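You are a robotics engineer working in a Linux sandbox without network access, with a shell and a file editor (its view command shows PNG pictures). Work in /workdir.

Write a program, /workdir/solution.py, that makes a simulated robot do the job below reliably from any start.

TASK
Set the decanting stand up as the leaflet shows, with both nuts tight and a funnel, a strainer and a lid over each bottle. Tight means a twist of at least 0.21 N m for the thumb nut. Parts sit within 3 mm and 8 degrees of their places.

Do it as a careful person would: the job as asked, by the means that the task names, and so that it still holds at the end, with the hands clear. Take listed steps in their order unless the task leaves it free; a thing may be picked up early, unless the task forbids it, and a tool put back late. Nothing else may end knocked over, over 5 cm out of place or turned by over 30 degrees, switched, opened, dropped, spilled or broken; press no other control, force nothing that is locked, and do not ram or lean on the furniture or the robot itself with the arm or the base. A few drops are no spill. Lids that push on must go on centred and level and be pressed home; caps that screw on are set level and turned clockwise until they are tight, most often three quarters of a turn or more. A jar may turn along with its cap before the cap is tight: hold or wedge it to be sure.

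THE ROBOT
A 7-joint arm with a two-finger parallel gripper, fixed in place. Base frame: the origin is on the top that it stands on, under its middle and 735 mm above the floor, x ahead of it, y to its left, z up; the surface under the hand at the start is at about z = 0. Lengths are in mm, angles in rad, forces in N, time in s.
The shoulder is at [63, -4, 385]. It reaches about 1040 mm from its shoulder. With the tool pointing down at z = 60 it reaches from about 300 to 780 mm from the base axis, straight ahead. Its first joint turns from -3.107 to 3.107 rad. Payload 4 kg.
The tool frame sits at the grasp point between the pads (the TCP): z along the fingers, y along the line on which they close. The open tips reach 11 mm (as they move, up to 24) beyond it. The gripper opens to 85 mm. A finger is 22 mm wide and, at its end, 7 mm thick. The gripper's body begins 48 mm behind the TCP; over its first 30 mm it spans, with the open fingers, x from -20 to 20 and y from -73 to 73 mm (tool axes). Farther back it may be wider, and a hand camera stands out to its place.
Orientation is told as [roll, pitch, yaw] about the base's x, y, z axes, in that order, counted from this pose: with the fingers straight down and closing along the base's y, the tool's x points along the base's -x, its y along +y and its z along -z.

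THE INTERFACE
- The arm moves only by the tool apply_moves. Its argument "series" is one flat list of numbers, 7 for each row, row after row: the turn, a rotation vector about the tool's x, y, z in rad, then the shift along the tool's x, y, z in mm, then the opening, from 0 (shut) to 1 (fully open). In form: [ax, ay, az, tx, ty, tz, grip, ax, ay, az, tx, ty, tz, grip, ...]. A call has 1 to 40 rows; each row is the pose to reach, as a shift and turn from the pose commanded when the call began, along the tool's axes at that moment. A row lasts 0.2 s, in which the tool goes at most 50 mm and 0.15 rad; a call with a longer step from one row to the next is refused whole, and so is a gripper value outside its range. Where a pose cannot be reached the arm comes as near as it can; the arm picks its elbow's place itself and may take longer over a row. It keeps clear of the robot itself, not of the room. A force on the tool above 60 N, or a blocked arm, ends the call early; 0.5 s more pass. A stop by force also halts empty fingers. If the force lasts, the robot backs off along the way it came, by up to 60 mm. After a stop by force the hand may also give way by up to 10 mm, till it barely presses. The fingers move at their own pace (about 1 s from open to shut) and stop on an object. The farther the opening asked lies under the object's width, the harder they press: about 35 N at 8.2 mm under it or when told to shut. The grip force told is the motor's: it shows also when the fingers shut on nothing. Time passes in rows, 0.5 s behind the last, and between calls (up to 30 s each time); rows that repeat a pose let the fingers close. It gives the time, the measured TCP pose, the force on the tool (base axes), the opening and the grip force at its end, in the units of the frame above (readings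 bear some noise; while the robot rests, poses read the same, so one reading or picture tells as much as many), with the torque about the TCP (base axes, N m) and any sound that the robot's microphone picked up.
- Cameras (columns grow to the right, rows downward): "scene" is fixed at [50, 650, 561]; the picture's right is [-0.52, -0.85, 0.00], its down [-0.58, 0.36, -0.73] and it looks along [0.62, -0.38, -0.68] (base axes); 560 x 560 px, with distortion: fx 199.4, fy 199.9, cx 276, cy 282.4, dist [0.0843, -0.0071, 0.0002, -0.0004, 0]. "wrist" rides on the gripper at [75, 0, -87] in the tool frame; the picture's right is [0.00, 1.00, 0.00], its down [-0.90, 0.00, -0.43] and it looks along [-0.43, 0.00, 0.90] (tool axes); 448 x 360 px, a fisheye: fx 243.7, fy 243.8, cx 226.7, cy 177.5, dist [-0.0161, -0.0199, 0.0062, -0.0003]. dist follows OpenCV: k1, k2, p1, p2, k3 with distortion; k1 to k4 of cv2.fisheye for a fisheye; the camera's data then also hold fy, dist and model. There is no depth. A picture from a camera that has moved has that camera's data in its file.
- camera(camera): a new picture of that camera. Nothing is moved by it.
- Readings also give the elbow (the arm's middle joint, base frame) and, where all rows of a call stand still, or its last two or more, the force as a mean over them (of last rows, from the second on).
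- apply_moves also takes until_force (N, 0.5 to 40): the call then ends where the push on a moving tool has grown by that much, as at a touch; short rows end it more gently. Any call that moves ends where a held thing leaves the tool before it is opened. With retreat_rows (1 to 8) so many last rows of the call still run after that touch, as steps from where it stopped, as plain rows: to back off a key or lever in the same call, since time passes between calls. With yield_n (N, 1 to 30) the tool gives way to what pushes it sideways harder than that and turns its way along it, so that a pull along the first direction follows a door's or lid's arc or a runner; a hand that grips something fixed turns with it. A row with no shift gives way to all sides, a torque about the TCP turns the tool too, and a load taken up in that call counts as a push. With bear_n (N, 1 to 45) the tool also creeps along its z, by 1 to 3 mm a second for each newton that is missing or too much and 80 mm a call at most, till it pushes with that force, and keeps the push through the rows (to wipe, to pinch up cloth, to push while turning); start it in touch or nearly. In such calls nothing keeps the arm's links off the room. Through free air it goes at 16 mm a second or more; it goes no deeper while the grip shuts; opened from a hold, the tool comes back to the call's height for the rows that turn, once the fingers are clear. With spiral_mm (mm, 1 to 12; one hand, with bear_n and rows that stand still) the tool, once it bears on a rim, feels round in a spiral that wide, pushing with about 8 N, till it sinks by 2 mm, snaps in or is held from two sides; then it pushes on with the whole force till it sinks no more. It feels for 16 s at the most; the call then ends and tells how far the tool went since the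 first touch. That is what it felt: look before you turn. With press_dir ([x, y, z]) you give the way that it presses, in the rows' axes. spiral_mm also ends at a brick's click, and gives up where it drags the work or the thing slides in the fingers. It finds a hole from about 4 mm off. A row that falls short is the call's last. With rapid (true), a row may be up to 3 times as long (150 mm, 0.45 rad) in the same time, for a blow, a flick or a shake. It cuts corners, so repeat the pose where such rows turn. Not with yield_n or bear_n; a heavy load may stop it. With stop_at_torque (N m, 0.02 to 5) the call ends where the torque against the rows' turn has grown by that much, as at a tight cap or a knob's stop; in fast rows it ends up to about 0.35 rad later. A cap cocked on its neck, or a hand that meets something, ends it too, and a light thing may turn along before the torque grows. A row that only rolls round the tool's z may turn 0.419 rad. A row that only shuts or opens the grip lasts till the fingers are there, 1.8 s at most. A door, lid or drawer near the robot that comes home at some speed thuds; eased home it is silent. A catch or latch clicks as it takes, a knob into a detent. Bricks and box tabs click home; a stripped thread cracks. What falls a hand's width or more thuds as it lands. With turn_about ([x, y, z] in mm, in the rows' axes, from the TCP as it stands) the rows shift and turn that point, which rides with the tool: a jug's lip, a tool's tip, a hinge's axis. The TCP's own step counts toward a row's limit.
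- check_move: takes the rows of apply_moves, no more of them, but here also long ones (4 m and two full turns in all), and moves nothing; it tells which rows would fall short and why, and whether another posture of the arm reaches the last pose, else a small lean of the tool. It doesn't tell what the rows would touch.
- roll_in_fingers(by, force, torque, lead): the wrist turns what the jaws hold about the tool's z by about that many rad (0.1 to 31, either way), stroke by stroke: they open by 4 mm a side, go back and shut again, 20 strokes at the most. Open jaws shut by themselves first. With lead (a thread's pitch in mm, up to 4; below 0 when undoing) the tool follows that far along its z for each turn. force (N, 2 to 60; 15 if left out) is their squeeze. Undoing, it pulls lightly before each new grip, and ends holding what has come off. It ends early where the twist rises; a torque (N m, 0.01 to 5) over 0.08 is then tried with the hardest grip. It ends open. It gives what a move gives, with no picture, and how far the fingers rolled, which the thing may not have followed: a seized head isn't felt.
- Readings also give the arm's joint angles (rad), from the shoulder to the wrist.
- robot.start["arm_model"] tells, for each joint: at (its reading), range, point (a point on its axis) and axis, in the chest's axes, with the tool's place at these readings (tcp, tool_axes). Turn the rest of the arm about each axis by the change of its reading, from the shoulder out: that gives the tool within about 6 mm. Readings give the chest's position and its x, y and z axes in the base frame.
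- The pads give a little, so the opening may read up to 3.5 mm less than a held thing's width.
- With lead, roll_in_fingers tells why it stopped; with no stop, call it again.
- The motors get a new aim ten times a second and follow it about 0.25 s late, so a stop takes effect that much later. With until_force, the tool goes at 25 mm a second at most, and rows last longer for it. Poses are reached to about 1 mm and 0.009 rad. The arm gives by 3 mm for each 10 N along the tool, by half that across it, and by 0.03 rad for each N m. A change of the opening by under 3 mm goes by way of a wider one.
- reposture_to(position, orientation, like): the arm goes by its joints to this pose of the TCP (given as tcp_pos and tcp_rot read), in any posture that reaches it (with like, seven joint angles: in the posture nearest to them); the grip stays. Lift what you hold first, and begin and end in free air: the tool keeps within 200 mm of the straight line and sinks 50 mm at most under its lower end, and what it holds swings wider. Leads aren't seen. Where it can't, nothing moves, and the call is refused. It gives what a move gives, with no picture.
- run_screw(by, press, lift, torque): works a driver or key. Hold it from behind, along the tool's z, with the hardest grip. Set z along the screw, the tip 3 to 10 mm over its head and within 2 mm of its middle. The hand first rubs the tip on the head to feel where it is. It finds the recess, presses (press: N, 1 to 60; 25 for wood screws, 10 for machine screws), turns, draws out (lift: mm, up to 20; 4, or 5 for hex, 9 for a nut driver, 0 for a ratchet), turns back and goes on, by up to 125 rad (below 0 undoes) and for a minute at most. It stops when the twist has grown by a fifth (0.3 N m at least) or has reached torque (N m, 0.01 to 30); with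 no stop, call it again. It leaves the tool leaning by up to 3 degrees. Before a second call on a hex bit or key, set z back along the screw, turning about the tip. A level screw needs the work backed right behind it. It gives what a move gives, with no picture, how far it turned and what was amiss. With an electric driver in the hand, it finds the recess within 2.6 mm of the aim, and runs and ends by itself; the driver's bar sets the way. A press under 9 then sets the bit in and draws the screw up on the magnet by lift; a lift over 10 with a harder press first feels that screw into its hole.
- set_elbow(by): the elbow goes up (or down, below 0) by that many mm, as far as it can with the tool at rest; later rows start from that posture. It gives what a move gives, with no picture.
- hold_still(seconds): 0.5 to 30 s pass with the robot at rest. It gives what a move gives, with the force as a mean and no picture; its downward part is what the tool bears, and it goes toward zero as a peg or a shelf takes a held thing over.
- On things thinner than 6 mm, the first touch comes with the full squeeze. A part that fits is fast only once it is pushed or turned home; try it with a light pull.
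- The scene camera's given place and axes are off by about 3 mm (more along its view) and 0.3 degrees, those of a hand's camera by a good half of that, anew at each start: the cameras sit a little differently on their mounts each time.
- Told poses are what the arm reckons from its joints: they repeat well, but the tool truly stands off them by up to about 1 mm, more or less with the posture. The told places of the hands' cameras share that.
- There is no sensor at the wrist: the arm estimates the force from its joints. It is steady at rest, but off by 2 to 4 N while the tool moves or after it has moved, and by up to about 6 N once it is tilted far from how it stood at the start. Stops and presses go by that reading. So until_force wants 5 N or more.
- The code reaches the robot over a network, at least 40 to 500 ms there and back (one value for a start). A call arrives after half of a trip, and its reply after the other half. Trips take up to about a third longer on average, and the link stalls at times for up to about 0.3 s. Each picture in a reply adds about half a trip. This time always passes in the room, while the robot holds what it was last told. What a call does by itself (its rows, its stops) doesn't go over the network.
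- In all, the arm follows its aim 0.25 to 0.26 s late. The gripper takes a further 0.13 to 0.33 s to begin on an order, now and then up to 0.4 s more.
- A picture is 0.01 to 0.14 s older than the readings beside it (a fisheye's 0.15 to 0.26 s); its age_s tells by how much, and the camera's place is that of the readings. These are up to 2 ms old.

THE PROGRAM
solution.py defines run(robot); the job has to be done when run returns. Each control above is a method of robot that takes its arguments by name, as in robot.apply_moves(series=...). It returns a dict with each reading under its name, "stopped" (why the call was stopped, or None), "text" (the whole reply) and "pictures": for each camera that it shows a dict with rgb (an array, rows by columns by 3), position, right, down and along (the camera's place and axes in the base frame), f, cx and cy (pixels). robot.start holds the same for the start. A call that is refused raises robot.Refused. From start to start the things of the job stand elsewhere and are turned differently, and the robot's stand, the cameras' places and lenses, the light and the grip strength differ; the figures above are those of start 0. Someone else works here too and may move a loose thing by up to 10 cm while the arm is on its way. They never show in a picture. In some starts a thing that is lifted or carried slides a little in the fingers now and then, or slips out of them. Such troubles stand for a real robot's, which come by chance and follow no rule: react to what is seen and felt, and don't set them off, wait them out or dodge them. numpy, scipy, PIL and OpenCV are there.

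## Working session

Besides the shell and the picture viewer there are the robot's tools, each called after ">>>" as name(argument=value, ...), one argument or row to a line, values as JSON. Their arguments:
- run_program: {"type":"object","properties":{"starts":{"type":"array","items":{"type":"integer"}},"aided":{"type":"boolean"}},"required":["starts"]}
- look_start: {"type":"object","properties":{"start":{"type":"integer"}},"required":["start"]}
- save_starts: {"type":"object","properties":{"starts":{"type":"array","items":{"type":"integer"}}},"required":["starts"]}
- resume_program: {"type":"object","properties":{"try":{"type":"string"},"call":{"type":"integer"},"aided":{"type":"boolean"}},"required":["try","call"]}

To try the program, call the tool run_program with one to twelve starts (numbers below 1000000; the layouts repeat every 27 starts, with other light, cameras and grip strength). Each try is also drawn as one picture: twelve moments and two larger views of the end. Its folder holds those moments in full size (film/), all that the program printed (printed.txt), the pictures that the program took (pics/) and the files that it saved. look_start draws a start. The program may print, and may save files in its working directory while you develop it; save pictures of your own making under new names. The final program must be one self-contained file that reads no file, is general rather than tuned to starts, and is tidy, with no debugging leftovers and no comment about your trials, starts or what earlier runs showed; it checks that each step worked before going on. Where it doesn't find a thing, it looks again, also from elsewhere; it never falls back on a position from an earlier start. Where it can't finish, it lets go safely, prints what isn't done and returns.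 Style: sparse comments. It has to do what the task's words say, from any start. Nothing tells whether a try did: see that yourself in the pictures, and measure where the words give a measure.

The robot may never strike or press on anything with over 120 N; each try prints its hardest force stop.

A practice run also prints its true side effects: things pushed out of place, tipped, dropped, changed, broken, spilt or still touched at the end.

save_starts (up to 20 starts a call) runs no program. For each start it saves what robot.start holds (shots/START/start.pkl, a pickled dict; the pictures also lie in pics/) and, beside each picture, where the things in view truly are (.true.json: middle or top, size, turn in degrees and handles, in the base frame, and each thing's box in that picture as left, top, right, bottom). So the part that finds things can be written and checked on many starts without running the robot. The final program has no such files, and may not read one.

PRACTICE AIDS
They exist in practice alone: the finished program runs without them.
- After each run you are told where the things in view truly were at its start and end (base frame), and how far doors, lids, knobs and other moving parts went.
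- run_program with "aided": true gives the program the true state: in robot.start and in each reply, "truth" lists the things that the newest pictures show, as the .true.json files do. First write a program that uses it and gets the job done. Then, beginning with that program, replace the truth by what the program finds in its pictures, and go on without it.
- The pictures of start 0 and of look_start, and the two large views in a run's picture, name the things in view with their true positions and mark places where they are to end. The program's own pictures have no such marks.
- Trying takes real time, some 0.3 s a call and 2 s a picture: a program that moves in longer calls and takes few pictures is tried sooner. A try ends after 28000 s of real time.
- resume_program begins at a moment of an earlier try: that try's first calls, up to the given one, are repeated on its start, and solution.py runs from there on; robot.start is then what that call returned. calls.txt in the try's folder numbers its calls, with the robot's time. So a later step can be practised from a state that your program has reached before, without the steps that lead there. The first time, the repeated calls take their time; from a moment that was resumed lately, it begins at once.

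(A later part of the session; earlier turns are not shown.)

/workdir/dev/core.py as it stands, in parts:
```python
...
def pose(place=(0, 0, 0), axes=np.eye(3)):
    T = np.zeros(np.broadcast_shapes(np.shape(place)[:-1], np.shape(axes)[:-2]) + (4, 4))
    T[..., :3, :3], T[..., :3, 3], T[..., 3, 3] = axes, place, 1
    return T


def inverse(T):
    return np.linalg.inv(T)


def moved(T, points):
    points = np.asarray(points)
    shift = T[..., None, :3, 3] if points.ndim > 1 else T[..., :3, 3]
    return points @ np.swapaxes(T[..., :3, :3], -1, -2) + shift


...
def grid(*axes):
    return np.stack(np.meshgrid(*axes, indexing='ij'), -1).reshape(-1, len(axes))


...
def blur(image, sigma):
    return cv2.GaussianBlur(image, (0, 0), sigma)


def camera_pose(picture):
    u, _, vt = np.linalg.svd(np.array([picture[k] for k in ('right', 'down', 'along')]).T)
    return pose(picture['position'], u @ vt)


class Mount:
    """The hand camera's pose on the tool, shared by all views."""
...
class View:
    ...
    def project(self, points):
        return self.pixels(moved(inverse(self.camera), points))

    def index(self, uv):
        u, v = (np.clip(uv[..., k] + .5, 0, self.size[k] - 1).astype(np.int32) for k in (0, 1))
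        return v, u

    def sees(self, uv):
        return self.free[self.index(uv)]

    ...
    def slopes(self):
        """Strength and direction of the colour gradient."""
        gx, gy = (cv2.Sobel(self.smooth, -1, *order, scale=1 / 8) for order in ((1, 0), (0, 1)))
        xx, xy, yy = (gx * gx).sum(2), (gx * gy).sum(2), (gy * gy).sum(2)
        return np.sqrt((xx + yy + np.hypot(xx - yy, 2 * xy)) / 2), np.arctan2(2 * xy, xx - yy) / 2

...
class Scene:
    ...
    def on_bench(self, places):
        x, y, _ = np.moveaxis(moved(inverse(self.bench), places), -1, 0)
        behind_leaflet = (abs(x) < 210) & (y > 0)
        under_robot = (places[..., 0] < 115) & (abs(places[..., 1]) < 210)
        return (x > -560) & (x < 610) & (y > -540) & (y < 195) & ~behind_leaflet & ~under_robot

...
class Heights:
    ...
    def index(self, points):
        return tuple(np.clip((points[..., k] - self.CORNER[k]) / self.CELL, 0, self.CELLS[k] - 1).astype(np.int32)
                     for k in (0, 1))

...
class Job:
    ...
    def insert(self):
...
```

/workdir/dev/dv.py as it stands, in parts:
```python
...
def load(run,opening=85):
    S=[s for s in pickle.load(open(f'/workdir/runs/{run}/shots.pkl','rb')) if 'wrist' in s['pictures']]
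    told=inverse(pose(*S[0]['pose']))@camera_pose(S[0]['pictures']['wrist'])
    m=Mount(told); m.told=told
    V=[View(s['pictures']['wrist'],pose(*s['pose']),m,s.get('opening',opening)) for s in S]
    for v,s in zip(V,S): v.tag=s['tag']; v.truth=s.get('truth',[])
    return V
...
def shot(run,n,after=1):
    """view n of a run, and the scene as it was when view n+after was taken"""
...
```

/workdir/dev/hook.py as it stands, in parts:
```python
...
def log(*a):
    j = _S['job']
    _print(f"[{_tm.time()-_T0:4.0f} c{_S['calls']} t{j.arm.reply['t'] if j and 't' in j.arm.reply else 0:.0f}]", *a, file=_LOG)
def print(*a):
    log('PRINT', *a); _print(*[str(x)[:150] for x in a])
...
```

```bash
cd /workdir && cat tmp/ov.py dev/dv.py; grep " survey " runs/029_start108/log.txt | cut -c1-700; python3 - <<'E'
import pickle
e=pickle.load(open('/workdir/runs/029_start108/v/1.pkl','rb'))
print([(t.get('name'),t.get('middle') or t.get('top')) for t in e['truth']] if isinstance(e['truth'],list) else e['truth'])
E
OPENBLAS_NUM_THREADS=1 python3 tmp/ov.py 029_start108 '[0,1,2,3,4,5]' 0.8 3
```

```text
import sys; sys.path.insert(0,'/workdir/dev')
from dv import *
run=sys.argv[1]; idx=eval(sys.argv[2]); k=float(sys.argv[3]); cols=int(sys.argv[4]); box=eval(sys.argv[5]) if len(sys.argv)>5 else (0,0,448,360); after=int(sys.argv[6]) if len(sys.argv)>6 else 1
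ims=[]
for n in idx:
    v,S=shot(run,abs(n),after); im=overlay(v,S.things[1:] if n>=0 else [],k,None,False,S.things); im=im[int(box[1]*k):int(box[3]*k),int(box[0]*k):int(box[2]*k)].copy()
    cv2.putText(im,str(abs(n)),(4,16),0,.5,(0,255,255),1); ims.append(im)
sheet(ims,cols)
import pickle,sys,time,json
sys.path.insert(0,'/workdir/dev')
from core import *
np.set_printoptions(precision=2,suppress=True,linewidth=170)
NAMES={'steel stand base':'BASE','bottle nest':'NEST','funnel bar':'BAR','spacer sleeve':'SLEEVE','open frosted bottle':'BOTTLE','cup funnel':'FUNNEL','strainer cup':'STRAINER','dust lid':'LID','thumb nut':'NUT','first decanting stand parts board':'PEG_BOARD','second decanting stand parts board':'TUBE_BOARD'}
import core
def load(run,opening=85):
    S=[s for s in pickle.load(open(f'/workdir/runs/{run}/shots.pkl','rb')) if 'wrist' in s['pictures']]
    told=inverse(pose(*S[0]['pose']))@camera_pose(S[0]['pictures']['wrist'])
    m=Mount(told); m.told=told
    V=[View(s['pictures']['wrist'],pose(*s['pose']),m,s.get('opening',opening)) for s in S]
    for v,s in zip(V,S): v.tag=s['tag']; v.truth=s.get('truth',[])
    return V
def truths(V):
    d={}
    for v in V:
        for t in v.truth: d[(t['name'],tuple(t['centre']))]=t
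    return list(d.values())
def things_of(ts):
    out=[]
    for t in ts:
        if t['name'] in NAMES:
            sh=getattr(core,NAMES[t['name']]); c=np.array(t['centre'],float); R=turn(Z*np.radians(t['yaw']))
            if 'board' in t['name']: c[2]=4
            th=Thing(sh,pose(c-R@sh.centre,R)); th.truth=t; out.append(th)
    return out
def overlay(v,things,k=2,box=None,mask=True,others=None):
    im=cv2.resize(v.rgb[...,::-1],None,fx=k,fy=k,interpolation=cv2.INTER_CUBIC)
    if mask:
        cs,_=cv2.findContours(cv2.resize(v.free.astype('u1'),None,fx=k,fy=k,interpolation=0),cv2.RETR_LIST,cv2.CHAIN_APPROX_NONE); cv2.drawContours(im,cs,-1,(255,0,255),1)
    for t in things:
        if not in_view(t,v): continue
        p,uv,n,w=visible_edges(t,v,things if others is None else others)
        for a in (uv+.5)*k-.5: cv2.circle(im,(int(a[0]*8),int(a[1]*8)),8 if k>2.5 else 4,(0,255,0),-1,cv2.LINE_AA,3)
    if box is not None:
        c=v.project(box[0]); h=box[1]; pad=int(400*k)
        im=cv2.copyMakeBorder(im,pad,pad,pad,pad,0); x,y=(c*k).astype(int)+pad; h=int(h*k); im=im[y-h:y+h,x-h:x+h]
    return im
def sheet(ims,cols,name='a'):
    ims=list(ims)
    while len(ims)%cols: ims.append(ims[0]*0)
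    cv2.imwrite(f'/workdir/tmp/{name}.png',np.vstack([np.hstack(ims[i:i+cols]) for i in range(0,len(ims),cols)]))
def shot(run,n,after=1):
    """view n of a run, and the scene as it was when view n+after was taken"""
    import glob
    d=pickle.load(open(sorted(glob.glob(f"/workdir/runs/{run}*"))[0]+f'/v/{n}.pkl','rb'))
    try: e=pickle.load(open(sorted(glob.glob(f"/workdir/runs/{run}*"))[0]+f'/v/{n+after}.pkl','rb'))
    except Exception: e=d
    m=Mount(e['mount']); m.told=d['told']; v=View(d['pic'],d['tool'] if 'tool' in d else camera_pose(d['pic'])@inverse(d['told']),m,d['opening']); v.truth=d['truth'] or []; v.n=n; v.call=d['call']
    S=Scene(); S.bench=e['bench']; S.things=[Thing(getattr(core,a),T,h,home) for a,T,h,home in e['things']]
    return v,S
def held(S): return next((t for t in S.things if t.held),None)
[ 399 c31 t53] survey [v0 v1 v2..] -> None leaflet@[570.  128.   42.2]T61 bar@[225.8 244.6  14.9]T2 sleeve@[332.7 249.   57.7] sleeve@[290.6 290.8  57. ] nest@[199.  156.8  16.8]T2 bottle@[100.3 236.8  15.4]T95 funnel@[171.2 258.6  18.1]T63 bottle@[118.7 297.5  23.8]T75
[1388 c96 t421] survey [v0 v1 v2..] -> None leaflet@[570.  128.   42.2]T61 bar@[225.8 244.6  14.9]T2 sleeve@[332.7 249.   57.7] sleeve@[290.6 290.8  57. ] nest@[199.  156.8  16.8]T2 base@[421.1 105.1  69.5] strainer@[ 580.3 -115.    22.1]T8 strainer@[663.  -77.1  14.5] lid@[ 360.  -176.3   10.9] lid@[314.7 -94.   11. ]
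[1687 c117 t583] survey  -> None leaflet@[570.  128.   42.2]T61 bar@[225.8 244.6  14.9]T2 sleeve@[332.7 249.   57.7] sleeve@[290.6 290.8  57. ] nest@[199.  156.8  16.8]T2 base@[421.  104.7  69.4] lid@[ 359.9 -177.1   11. ] lid@[314.5 -94.6  11. ] mount [ 75.6  -1.8 -87.9] [-1.5  2.7  0.7]
[('steel stand base', None), ('bottle nest', None), ('funnel bar', None), ('spacer sleeve', None), ('open frosted bottle', None), ('cup funnel', None), ('strainer cup', None), ('dust lid', None), ('spacer sleeve', None), ('open frosted bottle', None), ('cup funnel', None), ('strainer cup', None), ('dust lid', None), ('thumb nut', None), ('thumb nut', None)]
```

View /workdir/tmp/a.png

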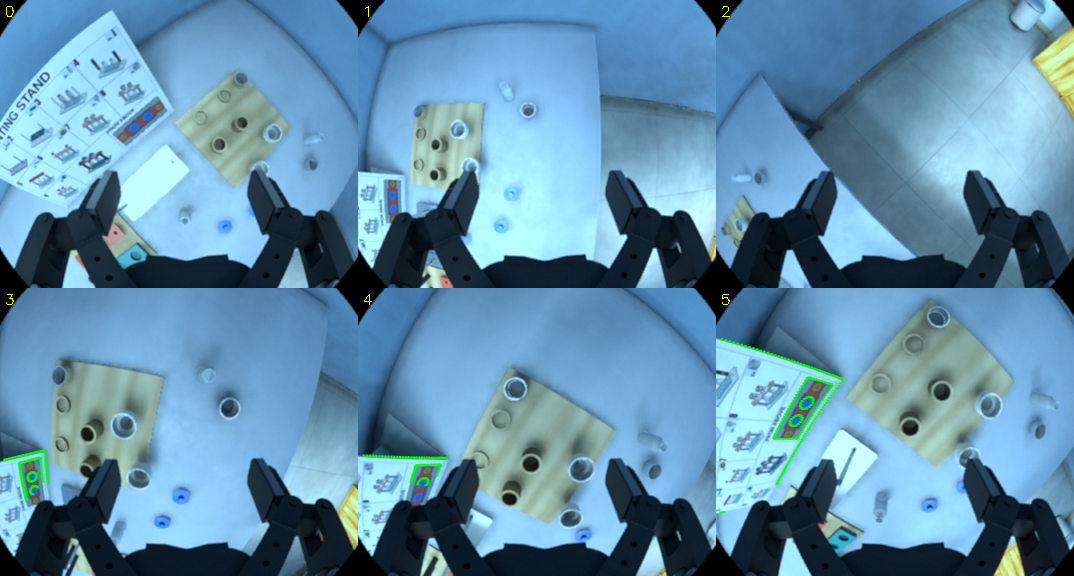

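```bash
cd /workdir && cat src/c_view.py src/d_search.py
```

```text
# ---------------------------------------------------------------- pictures

BINS = 8


def sample(image, uv):
    uv = np.asarray(uv, np.float32)
    flat = uv.reshape(-1, uv.shape[-2], 2)
    values = cv2.remap(image, flat, None, cv2.INTER_LINEAR, borderMode=cv2.BORDER_REPLICATE)
    return values.reshape(uv.shape[:-1] + image.shape[2:])


def blur(image, sigma):
    return cv2.GaussianBlur(image, (0, 0), sigma)


def camera_pose(picture):
    u, _, vt = np.linalg.svd(np.array([picture[k] for k in ('right', 'down', 'along')]).T)
    return pose(picture['position'], u @ vt)


class Mount:
    """The hand camera's pose on the tool, shared by all views."""

    def __init__(self, T):
        self.T = T


class View:
    def __init__(self, picture, tool, mount, opening):
        self.tool, self.mount, self.rgb = tool, mount, picture['rgb']
        self.focus = np.array([picture['f'], picture['fy']], np.float32)
        self.middle = np.array([picture['cx'], picture['cy']], np.float32)
        self.dist = [float(k) for k in picture['dist']]
        self.size = np.array(self.rgb.shape[1::-1])
        self.smooth = blur(self.rgb.astype(np.float32), .7)
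        self.free = self.clear_of_hand(opening)
        self.grain = 2.5 * float(np.median(self.slopes()[0][self.free]))
        self.colours = self.sort_colours()

    @property
    def camera(self):
        return self.tool @ self.mount.T

    @property
    def eye(self):
        return self.camera[:3, 3]

    def pixels(self, local):
        r = np.hypot(local[..., 0], local[..., 1]) + 1e-6
        angle = np.minimum(np.arctan2(r, local[..., 2]), 1.5)
        a, k = angle * angle, self.dist
        scale = angle * (1 + a * (k[0] + a * (k[1] + a * (k[2] + a * k[3])))) / r
        return local[..., :2] * scale[..., None] * self.focus + self.middle

    def project(self, points):
        return self.pixels(moved(inverse(self.camera), points))

    def index(self, uv):
        u, v = (np.clip(uv[..., k] + .5, 0, self.size[k] - 1).astype(np.int32) for k in (0, 1))
        return v, u

    def sees(self, uv):
        return self.free[self.index(uv)]

    def clear_of_hand(self, opening):
        dark = (self.smooth.max(2) < 14).astype(np.uint8)
        rows, columns = np.indices(dark.shape)
        mask = dark & (np.hypot(columns - self.middle[0], rows - self.middle[1]) > .5 * self.size[0])
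        mask[[0, -1]], mask[:, [0, -1]] = 1, 1
        mask = cv2.dilate(mask, np.ones((5, 5)))
        for low, high in hand_boxes(opening)[:8]:
            corners = self.pixels(moved(inverse(self.mount.T), box_skin(low - .5, high + .5, 15)))
            cv2.fillConvexPoly(mask, cv2.convexHull(corners.round().astype(np.int32)), 1)
        return cv2.dilate(mask, np.ones((5, 5))) == 0

    def slopes(self):
        """Strength and direction of the colour gradient."""
        gx, gy = (cv2.Sobel(self.smooth, -1, *order, scale=1 / 8) for order in ((1, 0), (0, 1)))
        xx, xy, yy = (gx * gx).sum(2), (gx * gy).sum(2), (gy * gy).sum(2)
        return np.sqrt((xx + yy + np.hypot(xx - yy, 2 * xy)) / 2), np.arctan2(2 * xy, xx - yy) / 2

    def edge_maps(self):
        """The sharp edges, and for each direction how near such an edge each pixel is (both in percent)."""
        strength, angle = self.slopes()
        uv = np.dstack(np.indices(angle.shape)[::-1]).astype(np.float32)
        beside = {k: sample(strength, uv + k * np.dstack([np.cos(angle), np.sin(angle)])) for k in (-3, -1, 1, 3)}
        crest = self.free & (strength >= beside[1]) & (strength >= beside[-1])
        sharp = np.maximum(strength - .35 * (beside[3] + beside[-3]), 0) ** 4
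        edge = 100 * crest.astype(np.float32) * sharp / (sharp + (.75 * self.grain) ** 4)
        maps = [np.minimum(4 * blur(edge * np.exp(3 * np.cos(2 * angle - k * TAU / BINS) - 3), 1.5), 100) for k in range(BINS)]
        return edge.astype(np.uint8), (maps - blur(np.mean(maps, 0), 4)).astype(np.int8)

    def sort_colours(self):
        light = np.log(self.smooth + 6)
        tint = light[..., [0, 2, 1]] - light[..., 1:2] * [1, 1, 0]
        table = self.free & (norm(tint[..., :2] - [-.03, .07]) < .17) & (self.smooth[..., 1] > 70)
        red, blue, bright = np.moveaxis(tint - (np.median(tint[table], 0) if table.any() else [0, 0, 5]), 2, 0)
        hue, vivid = np.degrees(np.arctan2(blue, red)), np.hypot(red, blue)
        tests = {'red': (abs(hue + 15) < 20) & (vivid > .25), 'teal': (abs(hue) > 160) & (vivid > .17),
                 'blue': (abs(hue - 135) < 22) & (vivid > .27), 'brass': (abs(hue + 80) < 14) & (vivid > .45),
                 'wood': (abs(hue + 40) < 40) & (vivid > .17), 'black': (bright < -.5) & (vivid < .3),
                 'grey': vivid < .17}
        return {name: (test & self.free).astype(np.uint8) for name, test in tests.items()}

    def edges_across(self, uv, normal, reach):
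        """Offsets and strengths of the edges on each point's normal."""
        steps = np.arange(-reach - 1, reach + 1.1, .5)
        line = uv[:, None] + steps[:, None] * normal[:, None]
        along = normal[:, None, ::-1] * [1, -1]
        profile = sum(sample(self.smooth, line + k * along) for k in (-1, 0, 1)) / 3
        slope = norm(profile[:, 2:] - profile[:, :-2])
        left, mid, right = slope[:, :-2], slope[:, 1:-1], slope[:, 2:]
        peak = (mid > left) & (mid >= right) & self.sees(line[:, 2:-2])
        offset = steps[2:-2] + .25 * np.where(peak, (right - left) / np.maximum(2 * mid - left - right, 1e-6), 0)
        strength = mid ** 4 / (mid ** 4 + (.8 * self.grain) ** 4)
        return offset, peak * strength * np.sqrt(mid / (mid.max(1, keepdims=True) + 1e-6))


def visible_edges(thing, view, others):
    """Points, pixels, image normals and weights of the thing's edges that the view shows."""
    T = thing.seen_at(view)
    points, tangents, weights = thing.shape.outline(moved(inverse(T), view.eye))
    points, tangents = moved(T, points), tangents @ T[:3, :3].T
    uv = view.project(points)
    along = view.project(points + .5 * tangents) - uv
    seen = view.sees(uv)
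    rays = unit(points - view.eye)
    for other in others:
        if other is not thing:
            T = other.seen_at(view)
            near = seen & (norm(np.cross(moved(T, other.shape.centre) - view.eye, rays)) < other.shape.radius)
            if near.any():
                back = inverse(T)
                seen[near] = ~other.shape.hides(moved(back, points[near]), moved(back, view.eye))
    weights = weights * np.minimum(norm(along) * 2.5, 1)
    return points[seen], uv[seen], unit(along[seen, ::-1] * [1, -1]), weights[seen]


def in_view(thing, view):
    centre = moved(thing.seen_at(view), thing.shape.centre)
    margin = thing.shape.radius / norm(centre - view.eye) * view.focus
    return (abs(view.project(centre) - view.middle) < view.size / 2 + margin).all()


def fit(groups, views, others=(), reaches=(6, 3, 2), mount_spread=None):
    """Moves groups of things till their edges lie on those in the views.

    A group is (things, spread): how far it may shift (x, y, z) and turn (x, y, z) from where it is."""
    spreads = [spread for _, spread in groups] + ([mount_spread] if mount_spread else [])
    prior = 1 / np.concatenate(spreads) ** 2
    total = np.zeros(len(prior))
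    for reach in reaches:
        blocks = []
        for view, (k, (things, _)) in itertools.product(views, enumerate(groups)):
            for thing in things:
                points, uv, normal, weights = visible_edges(thing, view, others) if in_view(thing, view) else [()] * 4
                if len(points) < 4:
                    continue
                pull = np.stack([np.sum((view.project(points + .1 * e) - uv) * normal, 1) for e in (X, Y, Z)], 1) * 10
                axes = view.tool[:3, :3] if thing.held else np.eye(3)
                hub = moved(things[0].seen_at(view), things[0].shape.centre)
                rows = np.zeros((len(points), len(prior)))
                rows[:, 6 * k:6 * k + 6] = np.hstack([pull @ axes, np.cross(points - hub, pull) @ axes])
                if mount_spread:
                    axes, hub = view.tool[:3, :3], view.tool[:3, 3]
                    rows[:, -6:] = -np.hstack([pull @ axes, np.cross(points - hub, pull) @ axes])
                blocks.append((rows, weights, *view.edges_across(uv, normal, reach)))
        if not blocks:
            return
        rows, weights, offsets, strengths = (np.concatenate(column) for column in zip(*blocks))
        step = np.zeros(len(prior))
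        for sigma in np.geomspace(reach / 2, max(reach / 5, .6), 6):
            shares = strengths * np.exp(-.5 * ((offsets - (rows @ step)[:, None]) / sigma) ** 2)
            shares *= (weights / (shares.sum(1) + .15))[:, None] / (2 + sigma ** 2)
            step = np.linalg.solve(rows.T @ (rows * shares.sum(1)[:, None]) + np.diag(prior),
                                   rows.T @ np.sum(shares * offsets, 1) - prior * total)
        total += step
        for (things, _), change in zip(groups, step.reshape(-1, 6)):
            hub = things[0].centre
            for thing in things:
                thing.T = pose(hub + change[:3], turn(change[3:])) @ pose(-hub) @ thing.T
        if mount_spread:
            views[0].mount.T = pose(step[-6:-3], turn(step[-3:])) @ views[0].mount.T


# ---------------------------------------------------------------- finding things

class Clues:
    """The edges and colours of a view that the known things do not explain."""

    def __init__(self, view, known):
        self.view = view
        covered, traced = np.zeros((2, *view.free.shape), np.uint8)
        for thing in (thing for thing in known if in_view(thing, view)):
            T = thing.seen_at(view)
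            for solid in thing.shape.solids:
                if solid is SLAB:
                    points, tangents, _ = solid.outline(moved(inverse(T), view.eye))
                    points = np.vstack([points + k * tangents for k in range(-3, 3)])
                    traced[view.index(view.project(moved(T, points)))] = 1
                else:
                    covered[view.index(view.project(moved(T, solid.skin)))] = 1
        covered = cv2.morphologyEx(covered, cv2.MORPH_CLOSE, np.ones((9, 9)))
        self.open = view.free & (cv2.dilate(covered | traced, np.ones((5, 5))) == 0)
        edge, maps = view.edge_maps
        self.busy = np.minimum(blur(edge * self.open.astype(np.float32), 6) * .09, 1)
        self.maps = np.where(self.open, maps, np.int8(12))
        self.tints = {}

    def tint(self, colour):
        if colour not in self.tints:
            self.tints[colour] = (255 * blur((self.view.colours[colour] & self.open).astype(np.float32), 2)).astype(np.uint8)
        return self.tints[colour]


def likely_spots(shape, clues, places, allowed, effort=1):
    """The places (rows by columns of points, 5 mm apart) where the views hint most at the shape."""
    hints, plain = [], shape.colour in ('grey', 'black')
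    for height in {LEAFLET: (41,), SLEEVE: (10, 60), FUNNEL: (20, 55), BOTTLE: (16, 55)}.get(shape, (16,)):
        total, weight = 0, 2e-6
        for clue in clues:
            at = clue.view.index(clue.view.project(places + height * Z))
            share = clue.open[at] / norm(places - clue.view.eye) ** 2
            hint = clue.tint(shape.colour)[at] / 255
            total += share * (clue.busy[at] * hint if plain else hint)
            weight += share
        hints.append(total / weight * allowed)
    hint = blur(np.max(hints, 0), 1 if shape.round else 5 if shape is LEAFLET else shape.radius / 15) * allowed
    spots, least = [], (.07 if shape.round or plain else .02) / effort
    while len(spots) < effort * (12 if shape is BASE else 30 if plain else 6) and hint.max() > least:
        spots.append(places.reshape(-1, 3)[hint.argmax()])
        hint[norm(places - spots[-1]) < (21 if shape.round else 50 if shape is BASE else 70)] = 0
    return spots


def stances(shape, facing, leaning=False):
    """The ways the shape may rest; the boards face about the way the leaflet does."""
    if shape is LEAFLET:
        return turn(np.outer(np.arange(-2, 1, .025), Z)) @ turn(X * LEAFLET_SLOPE)
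    if not shape.round:
        half = .7 if shape.colour == 'wood' else np.pi / 2
        flat = turn(np.outer(facing + np.arange(-half, half, .07), Z))
        leans = [sign * lean for lean in (.3 * X, .65 * X, np.pi / 2 * X, .2 * Y, .5 * Y) for sign in (-1, 1)]
        return np.concatenate([flat] + [flat[::2] @ turn(lean) for lean in leans * (leaning and shape in (NEST, BAR))])
    tilts = {BOTTLE: (72, 90), FUNNEL: (60, 76, 180), SLEEVE: (90,), STRAINER: (20, 90, 180),
             NUT: (20, 42, 90, 180), LID: (18, 35, 140, 180)}[shape]
    axes = [Z]
    for tilt in np.radians(tilts + (25, 40, 55, 70) * (leaning and shape in (BOTTLE, SLEEVE))):
        ways = heading(span(0, TAU, 8 / (shape.radius * np.sin(tilt) + .01))[1:])
        axes.extend(ways * np.sin(tilt) + Z * np.cos(tilt))
    return tipped(np.array(axes))


def best_clues(clues, point, radius, count):
    ring = point + heading(np.arange(8) * TAU / 8) * radius
    merit = [clue.view.sees(clue.view.project(ring)).mean() ** 2 * (1 + 3 * clue.open[clue.view.index(
        clue.view.project(ring))].mean()) / (norm(point - clue.view.eye) + 100) for clue in clues]
    return [clues[k] for k in np.argsort(merit)[::-1][:count] if merit[k] > .25 * max(merit)]


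def side_weights(uv, normal, weights):
    """Weights that sum a score over an outline, and two that tell how one-sided it is."""
    out = normal * np.sign(np.sum(normal * (uv - uv.mean(-2, keepdims=True)), -1, keepdims=True))
    out = out - (weights[..., None, :] @ out) / (weights.sum(-1)[..., None, None] + 1e-9)
    return np.stack([weights, weights * out[..., 0], weights * out[..., 1]], -2)


def match(shape, clues, spot, floor, axes, reach, step):
    """For each stance, the best pose near the spot and its score."""
    rise = floor - (axes[:, 2] @ (shape.skin[::5] - shape.centre).T).min(1) + (RIB_TOP - BOARD_TOP) * (shape is BAR and 4 < floor < 9)
    poses = pose(np.c_[np.tile(spot, (len(axes), 1)), rise] - axes @ shape.centre, axes)
    shifts = grid(*[span(-reach, reach, step)] * 2).astype(np.float32)
    scores = np.zeros((len(axes), len(shifts)))
    for clue in clues:
        view = clue.view
        sketches = [shape.sketch(eye) for eye in moved(inverse(poses), view.eye)]
        points, tangents, weights = (np.array(column) for column in zip(*sketches))
        points = moved(poses, points)
        uv = view.project(points)
        along = view.project(points + tangents @ np.swapaxes(axes, 1, 2)) - uv
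        bins = np.round(np.arctan2(-along[..., 0], along[..., 1]) / np.pi * BINS).astype(int) % BINS
        rates = np.stack([view.project(points + e) - uv for e in (X, Y)], -2).astype(np.float32)
        v, u = view.index(uv.astype(np.float32)[:, :, None] + shifts @ rates)
        tally = side_weights(uv, unit(along[..., ::-1] * [1, -1]), weights).astype(np.float32) @ clue.maps[bins[..., None], v, u]
        scores += (tally[:, 0] - .6 * np.hypot(tally[:, 1], tally[:, 2])) / weights.sum(1)[:, None]
    poses[:, :2, 3] += shifts[scores.argmax(1)]
    return poses, scores.max(1) / len(clues) / 100


def support(thing, views, others):
    """The share of the thing's outline that the views bear out, and the number of points tried."""
    found = tried = 0
    for view in (view for view in views if in_view(thing, view)):
        _, uv, normal, weights = visible_edges(thing, view, others)
        if len(uv):
            offsets, strengths = view.edges_across(uv, normal, 2)
            tally = side_weights(uv, normal, weights) @ (strengths * np.exp(-.5 * offsets ** 2)).max(1)
            found += tally[0] - .6 * norm(tally[1:])
            tried += weights.sum()
    return found / (tried + 10), tried


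def right_way_up(nut, views, known):
    """The pose of a nut that lies flat. Where it is upside down, the side of its hub shows as a dark crescent."""
    upright, dips = Thing(NUT, pose(nut.centre - 7 * Z, tipped(nut.axis * np.sign(nut.axis[2])))), []
    fit([([upright], play(3, 4, .003))], views, known, (5, 3, 2))
    top = moved(upright.T, 14 * Z)
    for view in views:
        ways = heading(np.arctan2(*(view.eye - top)[1::-1]) + np.linspace(-.7, .7, 15))
        arcs = sample(view.smooth, view.project(top + span(5.5, 13, .5)[:, None, None] * ways))
        light = np.median(np.log(arcs[..., :2].sum(-1) + 10), 1)
        dips.append(max(min(light[:k].max(), light[k + 1:].max()) - light[k] for k in range(1, len(light) - 1)))
    return upright.T @ pose(18.5 * Z, turn(np.pi * Y)) if np.mean(dips) > .025 else upright.T


def colour_share(thing, views):
    shares = []
    for view in views:
        uv = view.project(moved(thing.seen_at(view), thing.shape.skin[::5]))
        shares.extend(view.colours[thing.shape.colour][view.index(uv)][view.sees(uv)])
    return np.sum(shares) / (len(shares) + 1)


def play(shift, rise, lean, twist=.1):
    """A spread for fit."""
    return shift, shift, rise, lean, lean, twist


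def floor_under(points, known, margin=0):
    """The height of the table or board under each point."""
    on = [(abs(moved(inverse(board.T), points)[..., :2]) < SLAB.high[:2] + margin).all(-1)
          for board in known if board.shape.colour == 'wood']
    return BOARD_TOP * np.any(on, 0) + 0 * points[..., 2]


def set_down(thing, known):
    """Takes the error out of a thing's height by resting it on what bears it. Returns whether it stands level."""
    if thing.shape is LEAFLET:
        return False
    floor = 0 if thing.shape.colour == 'wood' else floor_under(thing.centre, known)
    floor = RIB_TOP if thing.shape is BAR and floor else floor
    if thing.tilt < .03 and abs(thing.T[2, 3] - floor) < 5:
        thing.T = pose([*thing.centre[:2], floor], tipped(thing.axis).T @ thing.T[:3, :3])
        return True
    points = moved(thing.T, thing.shape.skin[::3])
    least, most = ((points[:, 2] - floor_under(points, known, margin)).min() for margin in (2, -2))
    thing.T = pose(-Z * (most if most < 0 else least if 0 < least < 5 else 0)) @ thing.T
    return False


def propped(thing, known):
    """False for a long part that leans with nothing to lean on."""
    if thing.shape not in (BOTTLE, SLEEVE, NEST, BAR) or not .15 < abs(thing.axis[2]) < .98:
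        return True
    skin = moved(thing.T, thing.shape.skin[::9])
    props = np.vstack([moved(other.T, other.shape.skin[::3]) for other in known if not other.held])
    props = props[norm(props - thing.centre) < thing.shape.radius + 8]
    return (norm(skin[skin[:, 2] > skin[:, 2].min() + 5, None] - props) < 8).any()


def polish(thing, views, known):
    """Fits a guess to the views and tells how well they bear it out: (rank, share, thing)."""
    shape = thing.shape
    for shift, rise, lean, reaches in ((4, 1.2, .15, (5, 3)), (2, .4, .04, (3, 2))):
        level = set_down(thing, known)
        lean = .02 if shape is LEAFLET else 1e-4 if shape.colour == 'wood' else .003 if level else lean
        fit([([thing], play(shift, rise, lean, shift / 30))], views, known, reaches)
    share, tried = support(thing, views, known)
    share *= 1 if shape is LEAFLET else min(1, colour_share(thing, views) / .3) * (1 if propped(thing, known) else .7)
    for sheet in (other for other in known if other.shape is LEAFLET):
        x, y, z = moved(inverse(sheet.T) @ thing.T, shape.skin[::9]).T
        share *= np.mean((abs(x) < 210) & (y > 0) & (z < -5)) < .08
    return (share - .25 + .05 * level) * tried ** .7, share, thing


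def best_fit(shape, poses, views, known):
    """The best of the guesses, polished. A nest looks much the same upside down, so it is tried both ways."""
    fits = sorted((polish(Thing(shape, T), views, known) for T in poses), key=lambda f: f[0])
    for _ in range(2 * (shape is NEST)):
        fits.append(polish(Thing(shape, fits[-1][2].T @ pose(16 * Z, turn(np.pi * X))), views, known))
    return max(fits, key=lambda f: f[0])


def search(shape, axes, clues, spots, known, most=5):
    """The best fit of the shape at each promising spot, as (rank, share, thing)."""
    rough = []
    reach, step = (15, 3) if shape.round else (35, 5)
    for spot in spots:
        chosen = best_clues(clues, spot + 25 * Z, min(shape.radius, 100), 4)
        if chosen:
            floor = max(spot[2], floor_under(spot + 12 * heading(span(0, TAU, .8)), known).mean())
            poses, scores = match(shape, chosen, spot[:2], floor, axes, reach, step)
            order = [k for k in np.argsort(-scores)[:3] if scores[k] > .85 * scores.max()]
            if shape.round and 0 not in order and scores[0] > .6 * scores.max():
                order.append(0)
            rough.append((scores.max(), poses[order], [clue.view for clue in chosen]))
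    rough.sort(key=lambda r: -r[0])
    return [best_fit(shape, poses, views, known) for score, poses, views in rough[:most] if score > .09]
```

```bash
cd /workdir && ls shots | wc -l; ls runs | wc -l; cat > tmp/wb.py <<'E'
import sys,glob,os; sys.path.insert(0,'/workdir/dev')
from dv import *
def tint(v):
    light=np.log(v.smooth+6); return light[...,[0,2,1]]-light[...,1:2]*[1,1,0]
seen={}
for r in sorted(glob.glob('runs/0*')):
    if os.path.exists(r+'/v/14.pkl'): seen[int(r.split('start')[1].split('_')[0])]=os.path.basename(r)
out=[]
for s,r in sorted(seen.items()):
    try:
        res=[]
        for n in range(3,13):
            v,S=shot(r,n,0)
            if S.bench is None: continue
            g=grid(np.arange(-500,560,12.),np.arange(-480,100,12.),[0]); p=moved(S.bench,g); p=p[S.on_bench(p)]
            uv=v.project(p); uv=uv[v.sees(uv)]
            res.append(np.median(tint(v)[v.index(uv)],0))
        res=np.array(res); out.append([s,*np.median(res,0),*np.ptp(res,axis=0)])
    except Exception as e: print(r,e)
out=np.array(out); np.save('tmp/wb.npy',out)
d=np.hypot(out[:,1]+.03,out[:,2]-.07)
print(len(out)); print(np.c_[out,d][np.argsort(-d)[:14]]); print(np.median(out,0), out[:,1:].min(0), out[:,1:].max(0))
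E
OPENBLAS_NUM_THREADS=1 python3 tmp/wb.py
```

```text
73
98
66
[[108.    -0.34   0.17   5.31   0.02   0.13   0.23   0.33]
 [128.     0.13   0.01   4.94   0.03   0.03   0.24   0.17]
 [  8.     0.04   0.01   5.23   0.02   0.03   0.31   0.1 ]
 [106.     0.03   0.     4.93   0.03   0.04   0.24   0.09]
 [ 73.     0.02  -0.01   5.22   0.02   0.03   0.26   0.09]
 [ 57.     0.04   0.01   5.03   0.05   0.06   0.22   0.09]
 [125.     0.01   0.     5.22   0.04   0.05   0.4    0.08]
 [129.     0.02   0.01   5.06   0.04   0.05   0.27   0.08]
 [ 93.    -0.05   0.14   5.13   0.03   0.02   0.24   0.08]
 [ 34.     0.02   0.01   4.97   0.03   0.03   0.2    0.08]
 [ 79.    -0.07   0.12   5.     0.03   0.02   0.18   0.06]
 [ 11.     0.01   0.02   5.04   0.03   0.04   0.2    0.06]
 [ 58.    -0.08   0.11   5.11   0.02   0.02   0.25   0.06]
 [102.     0.01   0.04   5.16   0.03   0.04   0.23   0.05]]
[80.   -0.03  0.05  5.07  0.03  0.04  0.27] [-0.34 -0.01  4.81  0.01  0.01  0.17] [0.13 0.17 5.31 0.05 0.13 0.4 ]
```

>>> save_starts(
  starts=[1000,1001,1002,1003,1004,1005,1006,1007,1008,1009,1010,1011,1012,1013,1014,1015,1016,1017,1018,1019],
)

```text
shots/1000: start.pkl, pics/000_scene.true.json, pics/000_wrist.true.json
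shots/1001: start.pkl, pics/000_scene.true.json, pics/000_wrist.true.json
shots/1002: start.pkl, pics/000_scene.true.json, pics/000_wrist.true.json
shots/1003: start.pkl, pics/000_scene.true.json, pics/000_wrist.true.json
shots/1004: start.pkl, pics/000_scene.true.json, pics/000_wrist.true.json
shots/1005: start.pkl, pics/000_scene.true.json, pics/000_wrist.true.json
shots/1006: start.pkl, pics/000_scene.true.json, pics/000_wrist.true.json
shots/1007: start.pkl, pics/000_scene.true.json, pics/000_wrist.true.json
shots/1008: start.pkl, pics/000_scene.true.json, pics/000_wrist.true.json
shots/1009: start.pkl, pics/000_scene.true.json, pics/000_wrist.true.json
shots/1010: start.pkl, pics/000_scene.true.json, pics/000_wrist.true.json
shots/1011: start.pkl, pics/000_scene.true.json, pics/000_wrist.true.json
shots/1012: start.pkl, pics/000_scene.true.json, pics/000_wrist.true.json
shots/1013: start.pkl, pics/000_scene.true.json, pics/000_wrist.true.json
shots/1014: start.pkl, pics/000_scene.true.json, pics/000_wrist.true.json
shots/1015: start.pkl, pics/000_scene.true.json, pics/000_wrist.true.json
shots/1016: start.pkl, pics/000_scene.true.json, pics/000_wrist.true.json
shots/1017: start.pkl, pics/000_scene.true.json, pics/000_wrist.true.json
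shots/1018: start.pkl, pics/000_scene.true.json, pics/000_wrist.true.json
shots/1019: start.pkl, pics/000_scene.true.json, pics/000_wrist.true.json
```

```bash
cd /workdir; ls shots/1000 shots/1000/pics
```

```text
shots/1000:
pics
start.pkl

shots/1000/pics:
000_scene.json
000_scene.png
000_scene.true.json
000_wrist.json
000_wrist.png
000_wrist.true.json
```

>>> save_starts(
  starts=[1020,1021,1022,1023,1024,1025,1026,1027,1028,1029,1030,1031,1032,1033,1034,1035,1036,1037,1038,1039],
)

```text
shots/1020: start.pkl, pics/000_scene.true.json, pics/000_wrist.true.json
shots/1021: start.pkl, pics/000_scene.true.json, pics/000_wrist.true.json
shots/1022: start.pkl, pics/000_scene.true.json, pics/000_wrist.true.json
shots/1023: start.pkl, pics/000_scene.true.json, pics/000_wrist.true.json
shots/1024: start.pkl, pics/000_scene.true.json, pics/000_wrist.true.json
shots/1025: start.pkl, pics/000_scene.true.json, pics/000_wrist.true.json
shots/1026: start.pkl, pics/000_scene.true.json, pics/000_wrist.true.json
shots/1027: start.pkl, pics/000_scene.true.json, pics/000_wrist.true.json
shots/1028: start.pkl, pics/000_scene.true.json, pics/000_wrist.true.json
shots/1029: start.pkl, pics/000_scene.true.json, pics/000_wrist.true.json
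shots/1030: start.pkl, pics/000_scene.true.json, pics/000_wrist.true.json
shots/1031: start.pkl, pics/000_scene.true.json, pics/000_wrist.true.json
shots/1032: start.pkl, pics/000_scene.true.json, pics/000_wrist.true.json
shots/1033: start.pkl, pics/000_scene.true.json, pics/000_wrist.true.json
shots/1034: start.pkl, pics/000_scene.true.json, pics/000_wrist.true.json
shots/1035: start.pkl, pics/000_scene.true.json, pics/000_wrist.true.json
shots/1036: start.pkl, pics/000_scene.true.json, pics/000_wrist.true.json
shots/1037: start.pkl, pics/000_scene.true.json, pics/000_wrist.true.json
shots/1038: start.pkl, pics/000_scene.true.json, pics/000_wrist.true.json
shots/1039: start.pkl, pics/000_scene.true.json, pics/000_wrist.true.json
```

>>> save_starts(
  starts=[1040,1041,1042,1043,1044,1045,1046,1047,1048,1049,1050,1051,1052,1053,1054,1055,1056,1057,1058,1059],
)

```text
shots/1040: start.pkl, pics/000_scene.true.json, pics/000_wrist.true.json
shots/1041: start.pkl, pics/000_scene.true.json, pics/000_wrist.true.json
shots/1042: start.pkl, pics/000_scene.true.json, pics/000_wrist.true.json
shots/1043: start.pkl, pics/000_scene.true.json, pics/000_wrist.true.json
shots/1044: start.pkl, pics/000_scene.true.json, pics/000_wrist.true.json
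shots/1045: start.pkl, pics/000_scene.true.json, pics/000_wrist.true.json
shots/1046: start.pkl, pics/000_scene.true.json, pics/000_wrist.true.json
shots/1047: start.pkl, pics/000_scene.true.json, pics/000_wrist.true.json
shots/1048: start.pkl, pics/000_scene.true.json, pics/000_wrist.true.json
shots/1049: start.pkl, pics/000_scene.true.json, pics/000_wrist.true.json
shots/1050: start.pkl, pics/000_scene.true.json, pics/000_wrist.true.json
shots/1051: start.pkl, pics/000_scene.true.json, pics/000_wrist.true.json
shots/1052: start.pkl, pics/000_scene.true.json, pics/000_wrist.true.json
shots/1053: start.pkl, pics/000_scene.true.json, pics/000_wrist.true.json
shots/1054: start.pkl, pics/000_scene.true.json, pics/000_wrist.true.json
shots/1055: start.pkl, pics/000_scene.true.json, pics/000_wrist.true.json
shots/1056: start.pkl, pics/000_scene.true.json, pics/000_wrist.true.json
shots/1057: start.pkl, pics/000_scene.true.json, pics/000_wrist.true.json
shots/1058: start.pkl, pics/000_scene.true.json, pics/000_wrist.true.json
shots/1059: start.pkl, pics/000_scene.true.json, pics/000_wrist.true.json
```

>>> save_starts(
  starts=[1060,1061,1062,1063,1064,1065,1066,1067,1068,1069,1070,1071,1072,1073,1074,1075,1076,1077,1078,1079],
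)

```text
shots/1060: start.pkl, pics/000_scene.true.json, pics/000_wrist.true.json
shots/1061: start.pkl, pics/000_scene.true.json, pics/000_wrist.true.json
shots/1062: start.pkl, pics/000_scene.true.json, pics/000_wrist.true.json
shots/1063: start.pkl, pics/000_scene.true.json, pics/000_wrist.true.json
shots/1064: start.pkl, pics/000_scene.true.json, pics/000_wrist.true.json
shots/1065: start.pkl, pics/000_scene.true.json, pics/000_wrist.true.json
shots/1066: start.pkl, pics/000_scene.true.json, pics/000_wrist.true.json
shots/1067: start.pkl, pics/000_scene.true.json, pics/000_wrist.true.json
shots/1068: start.pkl, pics/000_scene.true.json, pics/000_wrist.true.json
shots/1069: start.pkl, pics/000_scene.true.json, pics/000_wrist.true.json
shots/1070: start.pkl, pics/000_scene.true.json, pics/000_wrist.true.json
shots/1071: start.pkl, pics/000_scene.true.json, pics/000_wrist.true.json
shots/1072: start.pkl, pics/000_scene.true.json, pics/000_wrist.true.json
shots/1073: start.pkl, pics/000_scene.true.json, pics/000_wrist.true.json
shots/1074: start.pkl, pics/000_scene.true.json, pics/000_wrist.true.json
shots/1075: start.pkl, pics/000_scene.true.json, pics/000_wrist.true.json
shots/1076: start.pkl, pics/000_scene.true.json, pics/000_wrist.true.json
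shots/1077: start.pkl, pics/000_scene.true.json, pics/000_wrist.true.json
shots/1078: start.pkl, pics/000_scene.true.json, pics/000_wrist.true.json
shots/1079: start.pkl, pics/000_scene.true.json, pics/000_wrist.true.json
```

>>> save_starts(
  starts=[1080,1081,1082,1083,1084,1085,1086,1087,1088,1089,1090,1091,1092,1093,1094,1095,1096,1097,1098,1099],
)

```text
shots/1080: start.pkl, pics/000_scene.true.json, pics/000_wrist.true.json
shots/1081: start.pkl, pics/000_scene.true.json, pics/000_wrist.true.json
shots/1082: start.pkl, pics/000_scene.true.json, pics/000_wrist.true.json
shots/1083: start.pkl, pics/000_scene.true.json, pics/000_wrist.true.json
shots/1084: start.pkl, pics/000_scene.true.json, pics/000_wrist.true.json
shots/1085: start.pkl, pics/000_scene.true.json, pics/000_wrist.true.json
shots/1086: start.pkl, pics/000_scene.true.json, pics/000_wrist.true.json
shots/1087: start.pkl, pics/000_scene.true.json, pics/000_wrist.true.json
shots/1088: start.pkl, pics/000_scene.true.json, pics/000_wrist.true.json
shots/1089: start.pkl, pics/000_scene.true.json, pics/000_wrist.true.json
shots/1090: start.pkl, pics/000_scene.true.json, pics/000_wrist.true.json
shots/1091: start.pkl, pics/000_scene.true.json, pics/000_wrist.true.json
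shots/1092: start.pkl, pics/000_scene.true.json, pics/000_wrist.true.json
shots/1093: start.pkl, pics/000_scene.true.json, pics/000_wrist.true.json
shots/1094: start.pkl, pics/000_scene.true.json, pics/000_wrist.true.json
shots/1095: start.pkl, pics/000_scene.true.json, pics/000_wrist.true.json
shots/1096: start.pkl, pics/000_scene.true.json, pics/000_wrist.true.json
shots/1097: start.pkl, pics/000_scene.true.json, pics/000_wrist.true.json
shots/1098: start.pkl, pics/000_scene.true.json, pics/000_wrist.true.json
shots/1099: start.pkl, pics/000_scene.true.json, pics/000_wrist.true.json
```

>>> save_starts(
  starts=[1100,1101,1102,1103,1104,1105,1106,1107,1108,1109,1110,1111,1112,1113,1114,1115,1116,1117,1118,1119],
)

```text
shots/1100: start.pkl, pics/000_scene.true.json, pics/000_wrist.true.json
shots/1101: start.pkl, pics/000_scene.true.json, pics/000_wrist.true.json
shots/1102: start.pkl, pics/000_scene.true.json, pics/000_wrist.true.json
shots/1103: start.pkl, pics/000_scene.true.json, pics/000_wrist.true.json
shots/1104: start.pkl, pics/000_scene.true.json, pics/000_wrist.true.json
shots/1105: start.pkl, pics/000_scene.true.json, pics/000_wrist.true.json
shots/1106: start.pkl, pics/000_scene.true.json, pics/000_wrist.true.json
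shots/1107: start.pkl, pics/000_scene.true.json, pics/000_wrist.true.json
shots/1108: start.pkl, pics/000_scene.true.json, pics/000_wrist.true.json
shots/1109: start.pkl, pics/000_scene.true.json, pics/000_wrist.true.json
shots/1110: start.pkl, pics/000_scene.true.json, pics/000_wrist.true.json
shots/1111: start.pkl, pics/000_scene.true.json, pics/000_wrist.true.json
shots/1112: start.pkl, pics/000_scene.true.json, pics/000_wrist.true.json
shots/1113: start.pkl, pics/000_scene.true.json, pics/000_wrist.true.json
shots/1114: start.pkl, pics/000_scene.true.json, pics/000_wrist.true.json
shots/1115: start.pkl, pics/000_scene.true.json, pics/000_wrist.true.json
shots/1116: start.pkl, pics/000_scene.true.json, pics/000_wrist.true.json
shots/1117: start.pkl, pics/000_scene.true.json, pics/000_wrist.true.json
shots/1118: start.pkl, pics/000_scene.true.json, pics/000_wrist.true.json
shots/1119: start.pkl, pics/000_scene.true.json, pics/000_wrist.true.json
```

>>> save_starts(
  starts=[1120,1121,1122,1123,1124,1125,1126,1127,1128,1129,1130,1131,1132,1133,1134,1135,1136,1137,1138,1139],
)

```text
shots/1120: start.pkl, pics/000_scene.true.json, pics/000_wrist.true.json
shots/1121: start.pkl, pics/000_scene.true.json, pics/000_wrist.true.json
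shots/1122: start.pkl, pics/000_scene.true.json, pics/000_wrist.true.json
shots/1123: start.pkl, pics/000_scene.true.json, pics/000_wrist.true.json
shots/1124: start.pkl, pics/000_scene.true.json, pics/000_wrist.true.json
shots/1125: start.pkl, pics/000_scene.true.json, pics/000_wrist.true.json
shots/1126: start.pkl, pics/000_scene.true.json, pics/000_wrist.true.json
shots/1127: start.pkl, pics/000_scene.true.json, pics/000_wrist.true.json
shots/1128: start.pkl, pics/000_scene.true.json, pics/000_wrist.true.json
shots/1129: start.pkl, pics/000_scene.true.json, pics/000_wrist.true.json
shots/1130: start.pkl, pics/000_scene.true.json, pics/000_wrist.true.json
shots/1131: start.pkl, pics/000_scene.true.json, pics/000_wrist.true.json
shots/1132: start.pkl, pics/000_scene.true.json, pics/000_wrist.true.json
shots/1133: start.pkl, pics/000_scene.true.json, pics/000_wrist.true.json
shots/1134: start.pkl, pics/000_scene.true.json, pics/000_wrist.true.json
shots/1135: start.pkl, pics/000_scene.true.json, pics/000_wrist.true.json
shots/1136: start.pkl, pics/000_scene.true.json, pics/000_wrist.true.json
shots/1137: start.pkl, pics/000_scene.true.json, pics/000_wrist.true.json
shots/1138: start.pkl, pics/000_scene.true.json, pics/000_wrist.true.json
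shots/1139: start.pkl, pics/000_scene.true.json, pics/000_wrist.true.json
```

```bash
cd /workdir && cat > tmp/wb2.py <<'E'
import sys,glob,os; sys.path.insert(0,'/workdir/dev')
from dv import *
out=[]
for d in sorted(glob.glob('shots/*'),key=lambda d:int(d[6:])):
    s=pickle.load(open(d+'/start.pkl','rb')); p=s['pictures']['wrist']
    tool=pose(s['tcp_pos'], Rotation.from_euler('xyz', s['tcp_rot']).as_matrix() @ np.diag([-1, 1, -1]))
    v=View(p,tool,Mount(inverse(tool)@camera_pose(p)),85)
    light=np.log(v.smooth+6); t=light[...,[0,2,1]]-light[...,1:2]*[1,1,0]
    g=cv2.cvtColor(v.rgb,cv2.COLOR_RGB2GRAY).astype('f4')
    sl=v.slopes()[0]; hi=np.abs(cv2.Laplacian(blur(g,.6),-1)); m=sl>np.percentile(sl[v.free],97)
    out.append([int(d[6:]),*np.median(t[v.free],0),v.grain,(v.rgb.max(2)>=254)[v.free].mean(),np.percentile(sl[v.free],98),hi[m&v.free].mean()/sl[m&v.free].mean()])
out=np.array(out); np.save('tmp/wb2.npy',out); print(len(out))
print(np.percentile(out[:,1:],[0,2,10,50,90,98,100],axis=0))
d=np.hypot(out[:,1]+.03,out[:,2]-.05)
print(np.c_[out,d][np.argsort(-d)[:12]])
for k,sg in ((3,1),(3,-1),(4,-1),(5,-1),(6,1),(7,1)): print(k,sg,[(int(r[0]),round(r[k],2)) for r in out[np.argsort(sg*out[:,k])[:5]]])
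E
OPENBLAS_NUM_THREADS=1 python3 tmp/wb2.py
```

```text
213
[[-0.12 -0.05  4.74  2.83  0.   18.6   0.21]
 [-0.08 -0.01  4.81  3.23  0.   21.09  0.25]
 [-0.06  0.01  4.9   3.84  0.   27.44  0.3 ]
 [-0.02  0.05  5.07  5.85  0.   43.82  0.41]
 [ 0.02  0.09  5.26  8.34  0.06 60.37  0.58]
 [ 0.04  0.11  5.37  9.92  0.17 72.17  0.65]
 [ 0.09  0.15  5.4  10.18  0.23 76.02  0.68]]
[[1121.      0.07   -0.05    5.01    6.59    0.     53.22    0.45    0.14]
 [1123.     -0.11    0.15    5.09    7.59    0.     54.01    0.46    0.13]
 [  18.      0.08    0.01    5.06    5.98    0.     31.96    0.49    0.12]
 [1039.      0.09    0.01    5.18    8.02    0.03   58.15    0.37    0.12]
 [1096.      0.03   -0.04    5.      7.37    0.     44.63    0.39    0.1 ]
 [1046.      0.06   -0.      5.05    6.5     0.     46.17    0.36    0.1 ]
 [1036.     -0.12    0.09    5.23    9.75    0.01   50.51    0.26    0.09]
 [   8.      0.04    0.      5.21    6.51    0.     46.05    0.61    0.09]
 [  21.      0.01   -0.02    5.1     8.75    0.     41.4     0.23    0.08]
 [  93.     -0.05    0.13    5.19    6.2     0.04   47.81    0.38    0.08]
 [1029.     -0.07    0.11    5.12    7.28    0.     48.36    0.41    0.08]
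 [1120.      0.04    0.03    4.76    4.03    0.     31.59    0.32    0.08]]
3 1 [(1048, np.float64(4.74)), (1120, np.float64(4.76)), (77, np.float64(4.77)), (16, np.float64(4.8)), (1049, np.float64(4.81))]
3 -1 [(1073, np.float64(5.4)), (1060, np.float64(5.37)), (1015, np.float64(5.37)), (1099, np.float64(5.37)), (1090, np.float64(5.37))]
4 -1 [(54, np.float64(10.18)), (1026, np.float64(10.14)), (1090, np.float64(10.1)), (1073, np.float64(10.01)), (1129, np.float64(9.98))]
5 -1 [(1065, np.float64(0.23)), (1007, np.float64(0.21)), (1060, np.float64(0.2)), (12, np.float64(0.18)), (1073, np.float64(0.17))]
6 1 [(77, np.float64(18.6)), (1101, np.float64(20.05)), (1070, np.float64(20.65)), (66, np.float64(20.83)), (1094, np.float64(21.09))]
7 1 [(6, np.float64(0.21)), (1113, np.float64(0.22)), (21, np.float64(0.23)), (64, np.float64(0.24)), (1077, np.float64(0.25))]
```

```bash
cd /workdir && ls runs/029_start108 runs/029_start108/pics | head -20; cat > tmp/wb3.py <<'E'
import sys,glob,os; sys.path.insert(0,'/workdir/dev')
from dv import *
def tint(rgb):
    light=np.log(blur(rgb.astype('f4'),.7)+6); return light[...,[0,2,1]]-light[...,1:2]*[1,1,0]
for r in ('029_start108','029_start128'):
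    fs=sorted(glob.glob(f'runs/{r}/pics/*wrist.png'))
    print(r,len(fs))
    for f in fs[:3]+fs[3::len(fs)//6]:
        im=cv2.imread(f)[...,::-1]; t=tint(im); print(os.path.basename(f),np.median(t[im.max(2)>70],0))
E
python3 tmp/wb3.py
```

```text
runs/029_start108:
calls.txt
film
film.png
log.txt
pics
printed.txt
solution.py
v

runs/029_start108/pics:
000_scene.json
000_scene.png
000_wrist.json
000_wrist.png
004_wrist.json
004_wrist.png
006_wrist.json
006_wrist.png
009_wrist.json
029_start108 173
000_wrist.png [-0.37  0.22  5.13]
004_wrist.png [-0.35  0.19  5.18]
006_wrist.png [-0.37  0.22  5.19]
009_wrist.png [-0.35  0.17  4.97]
080_wrist.png [-0.34  0.17  5.34]
144_wrist.png [-0.35  0.16  5.27]
239_wrist.png [-0.37  0.22  5.1 ]
299_wrist.png [-0.34  0.15  5.36]
377_wrist.png [-0.33  0.11  5.24]
460_wrist.png [-0.34  0.18  5.19]
029_start128 370
000_wrist.png [0.12 0.01 4.95]
004_wrist.png [0.11 0.01 4.96]
006_wrist.png [0.12 0.   4.98]
009_wrist.png [ 0.12 -0.    4.84]
250_wrist.png [0.14 0.   5.03]
428_wrist.png [0.13 0.   4.97]
560_wrist.png [ 0.14 -0.01  4.93]
692_wrist.png [ 0.13 -0.    4.79]
824_wrist.png [0.12 0.02 4.88]
951_wrist.png [0.13 0.01 5.14]
```

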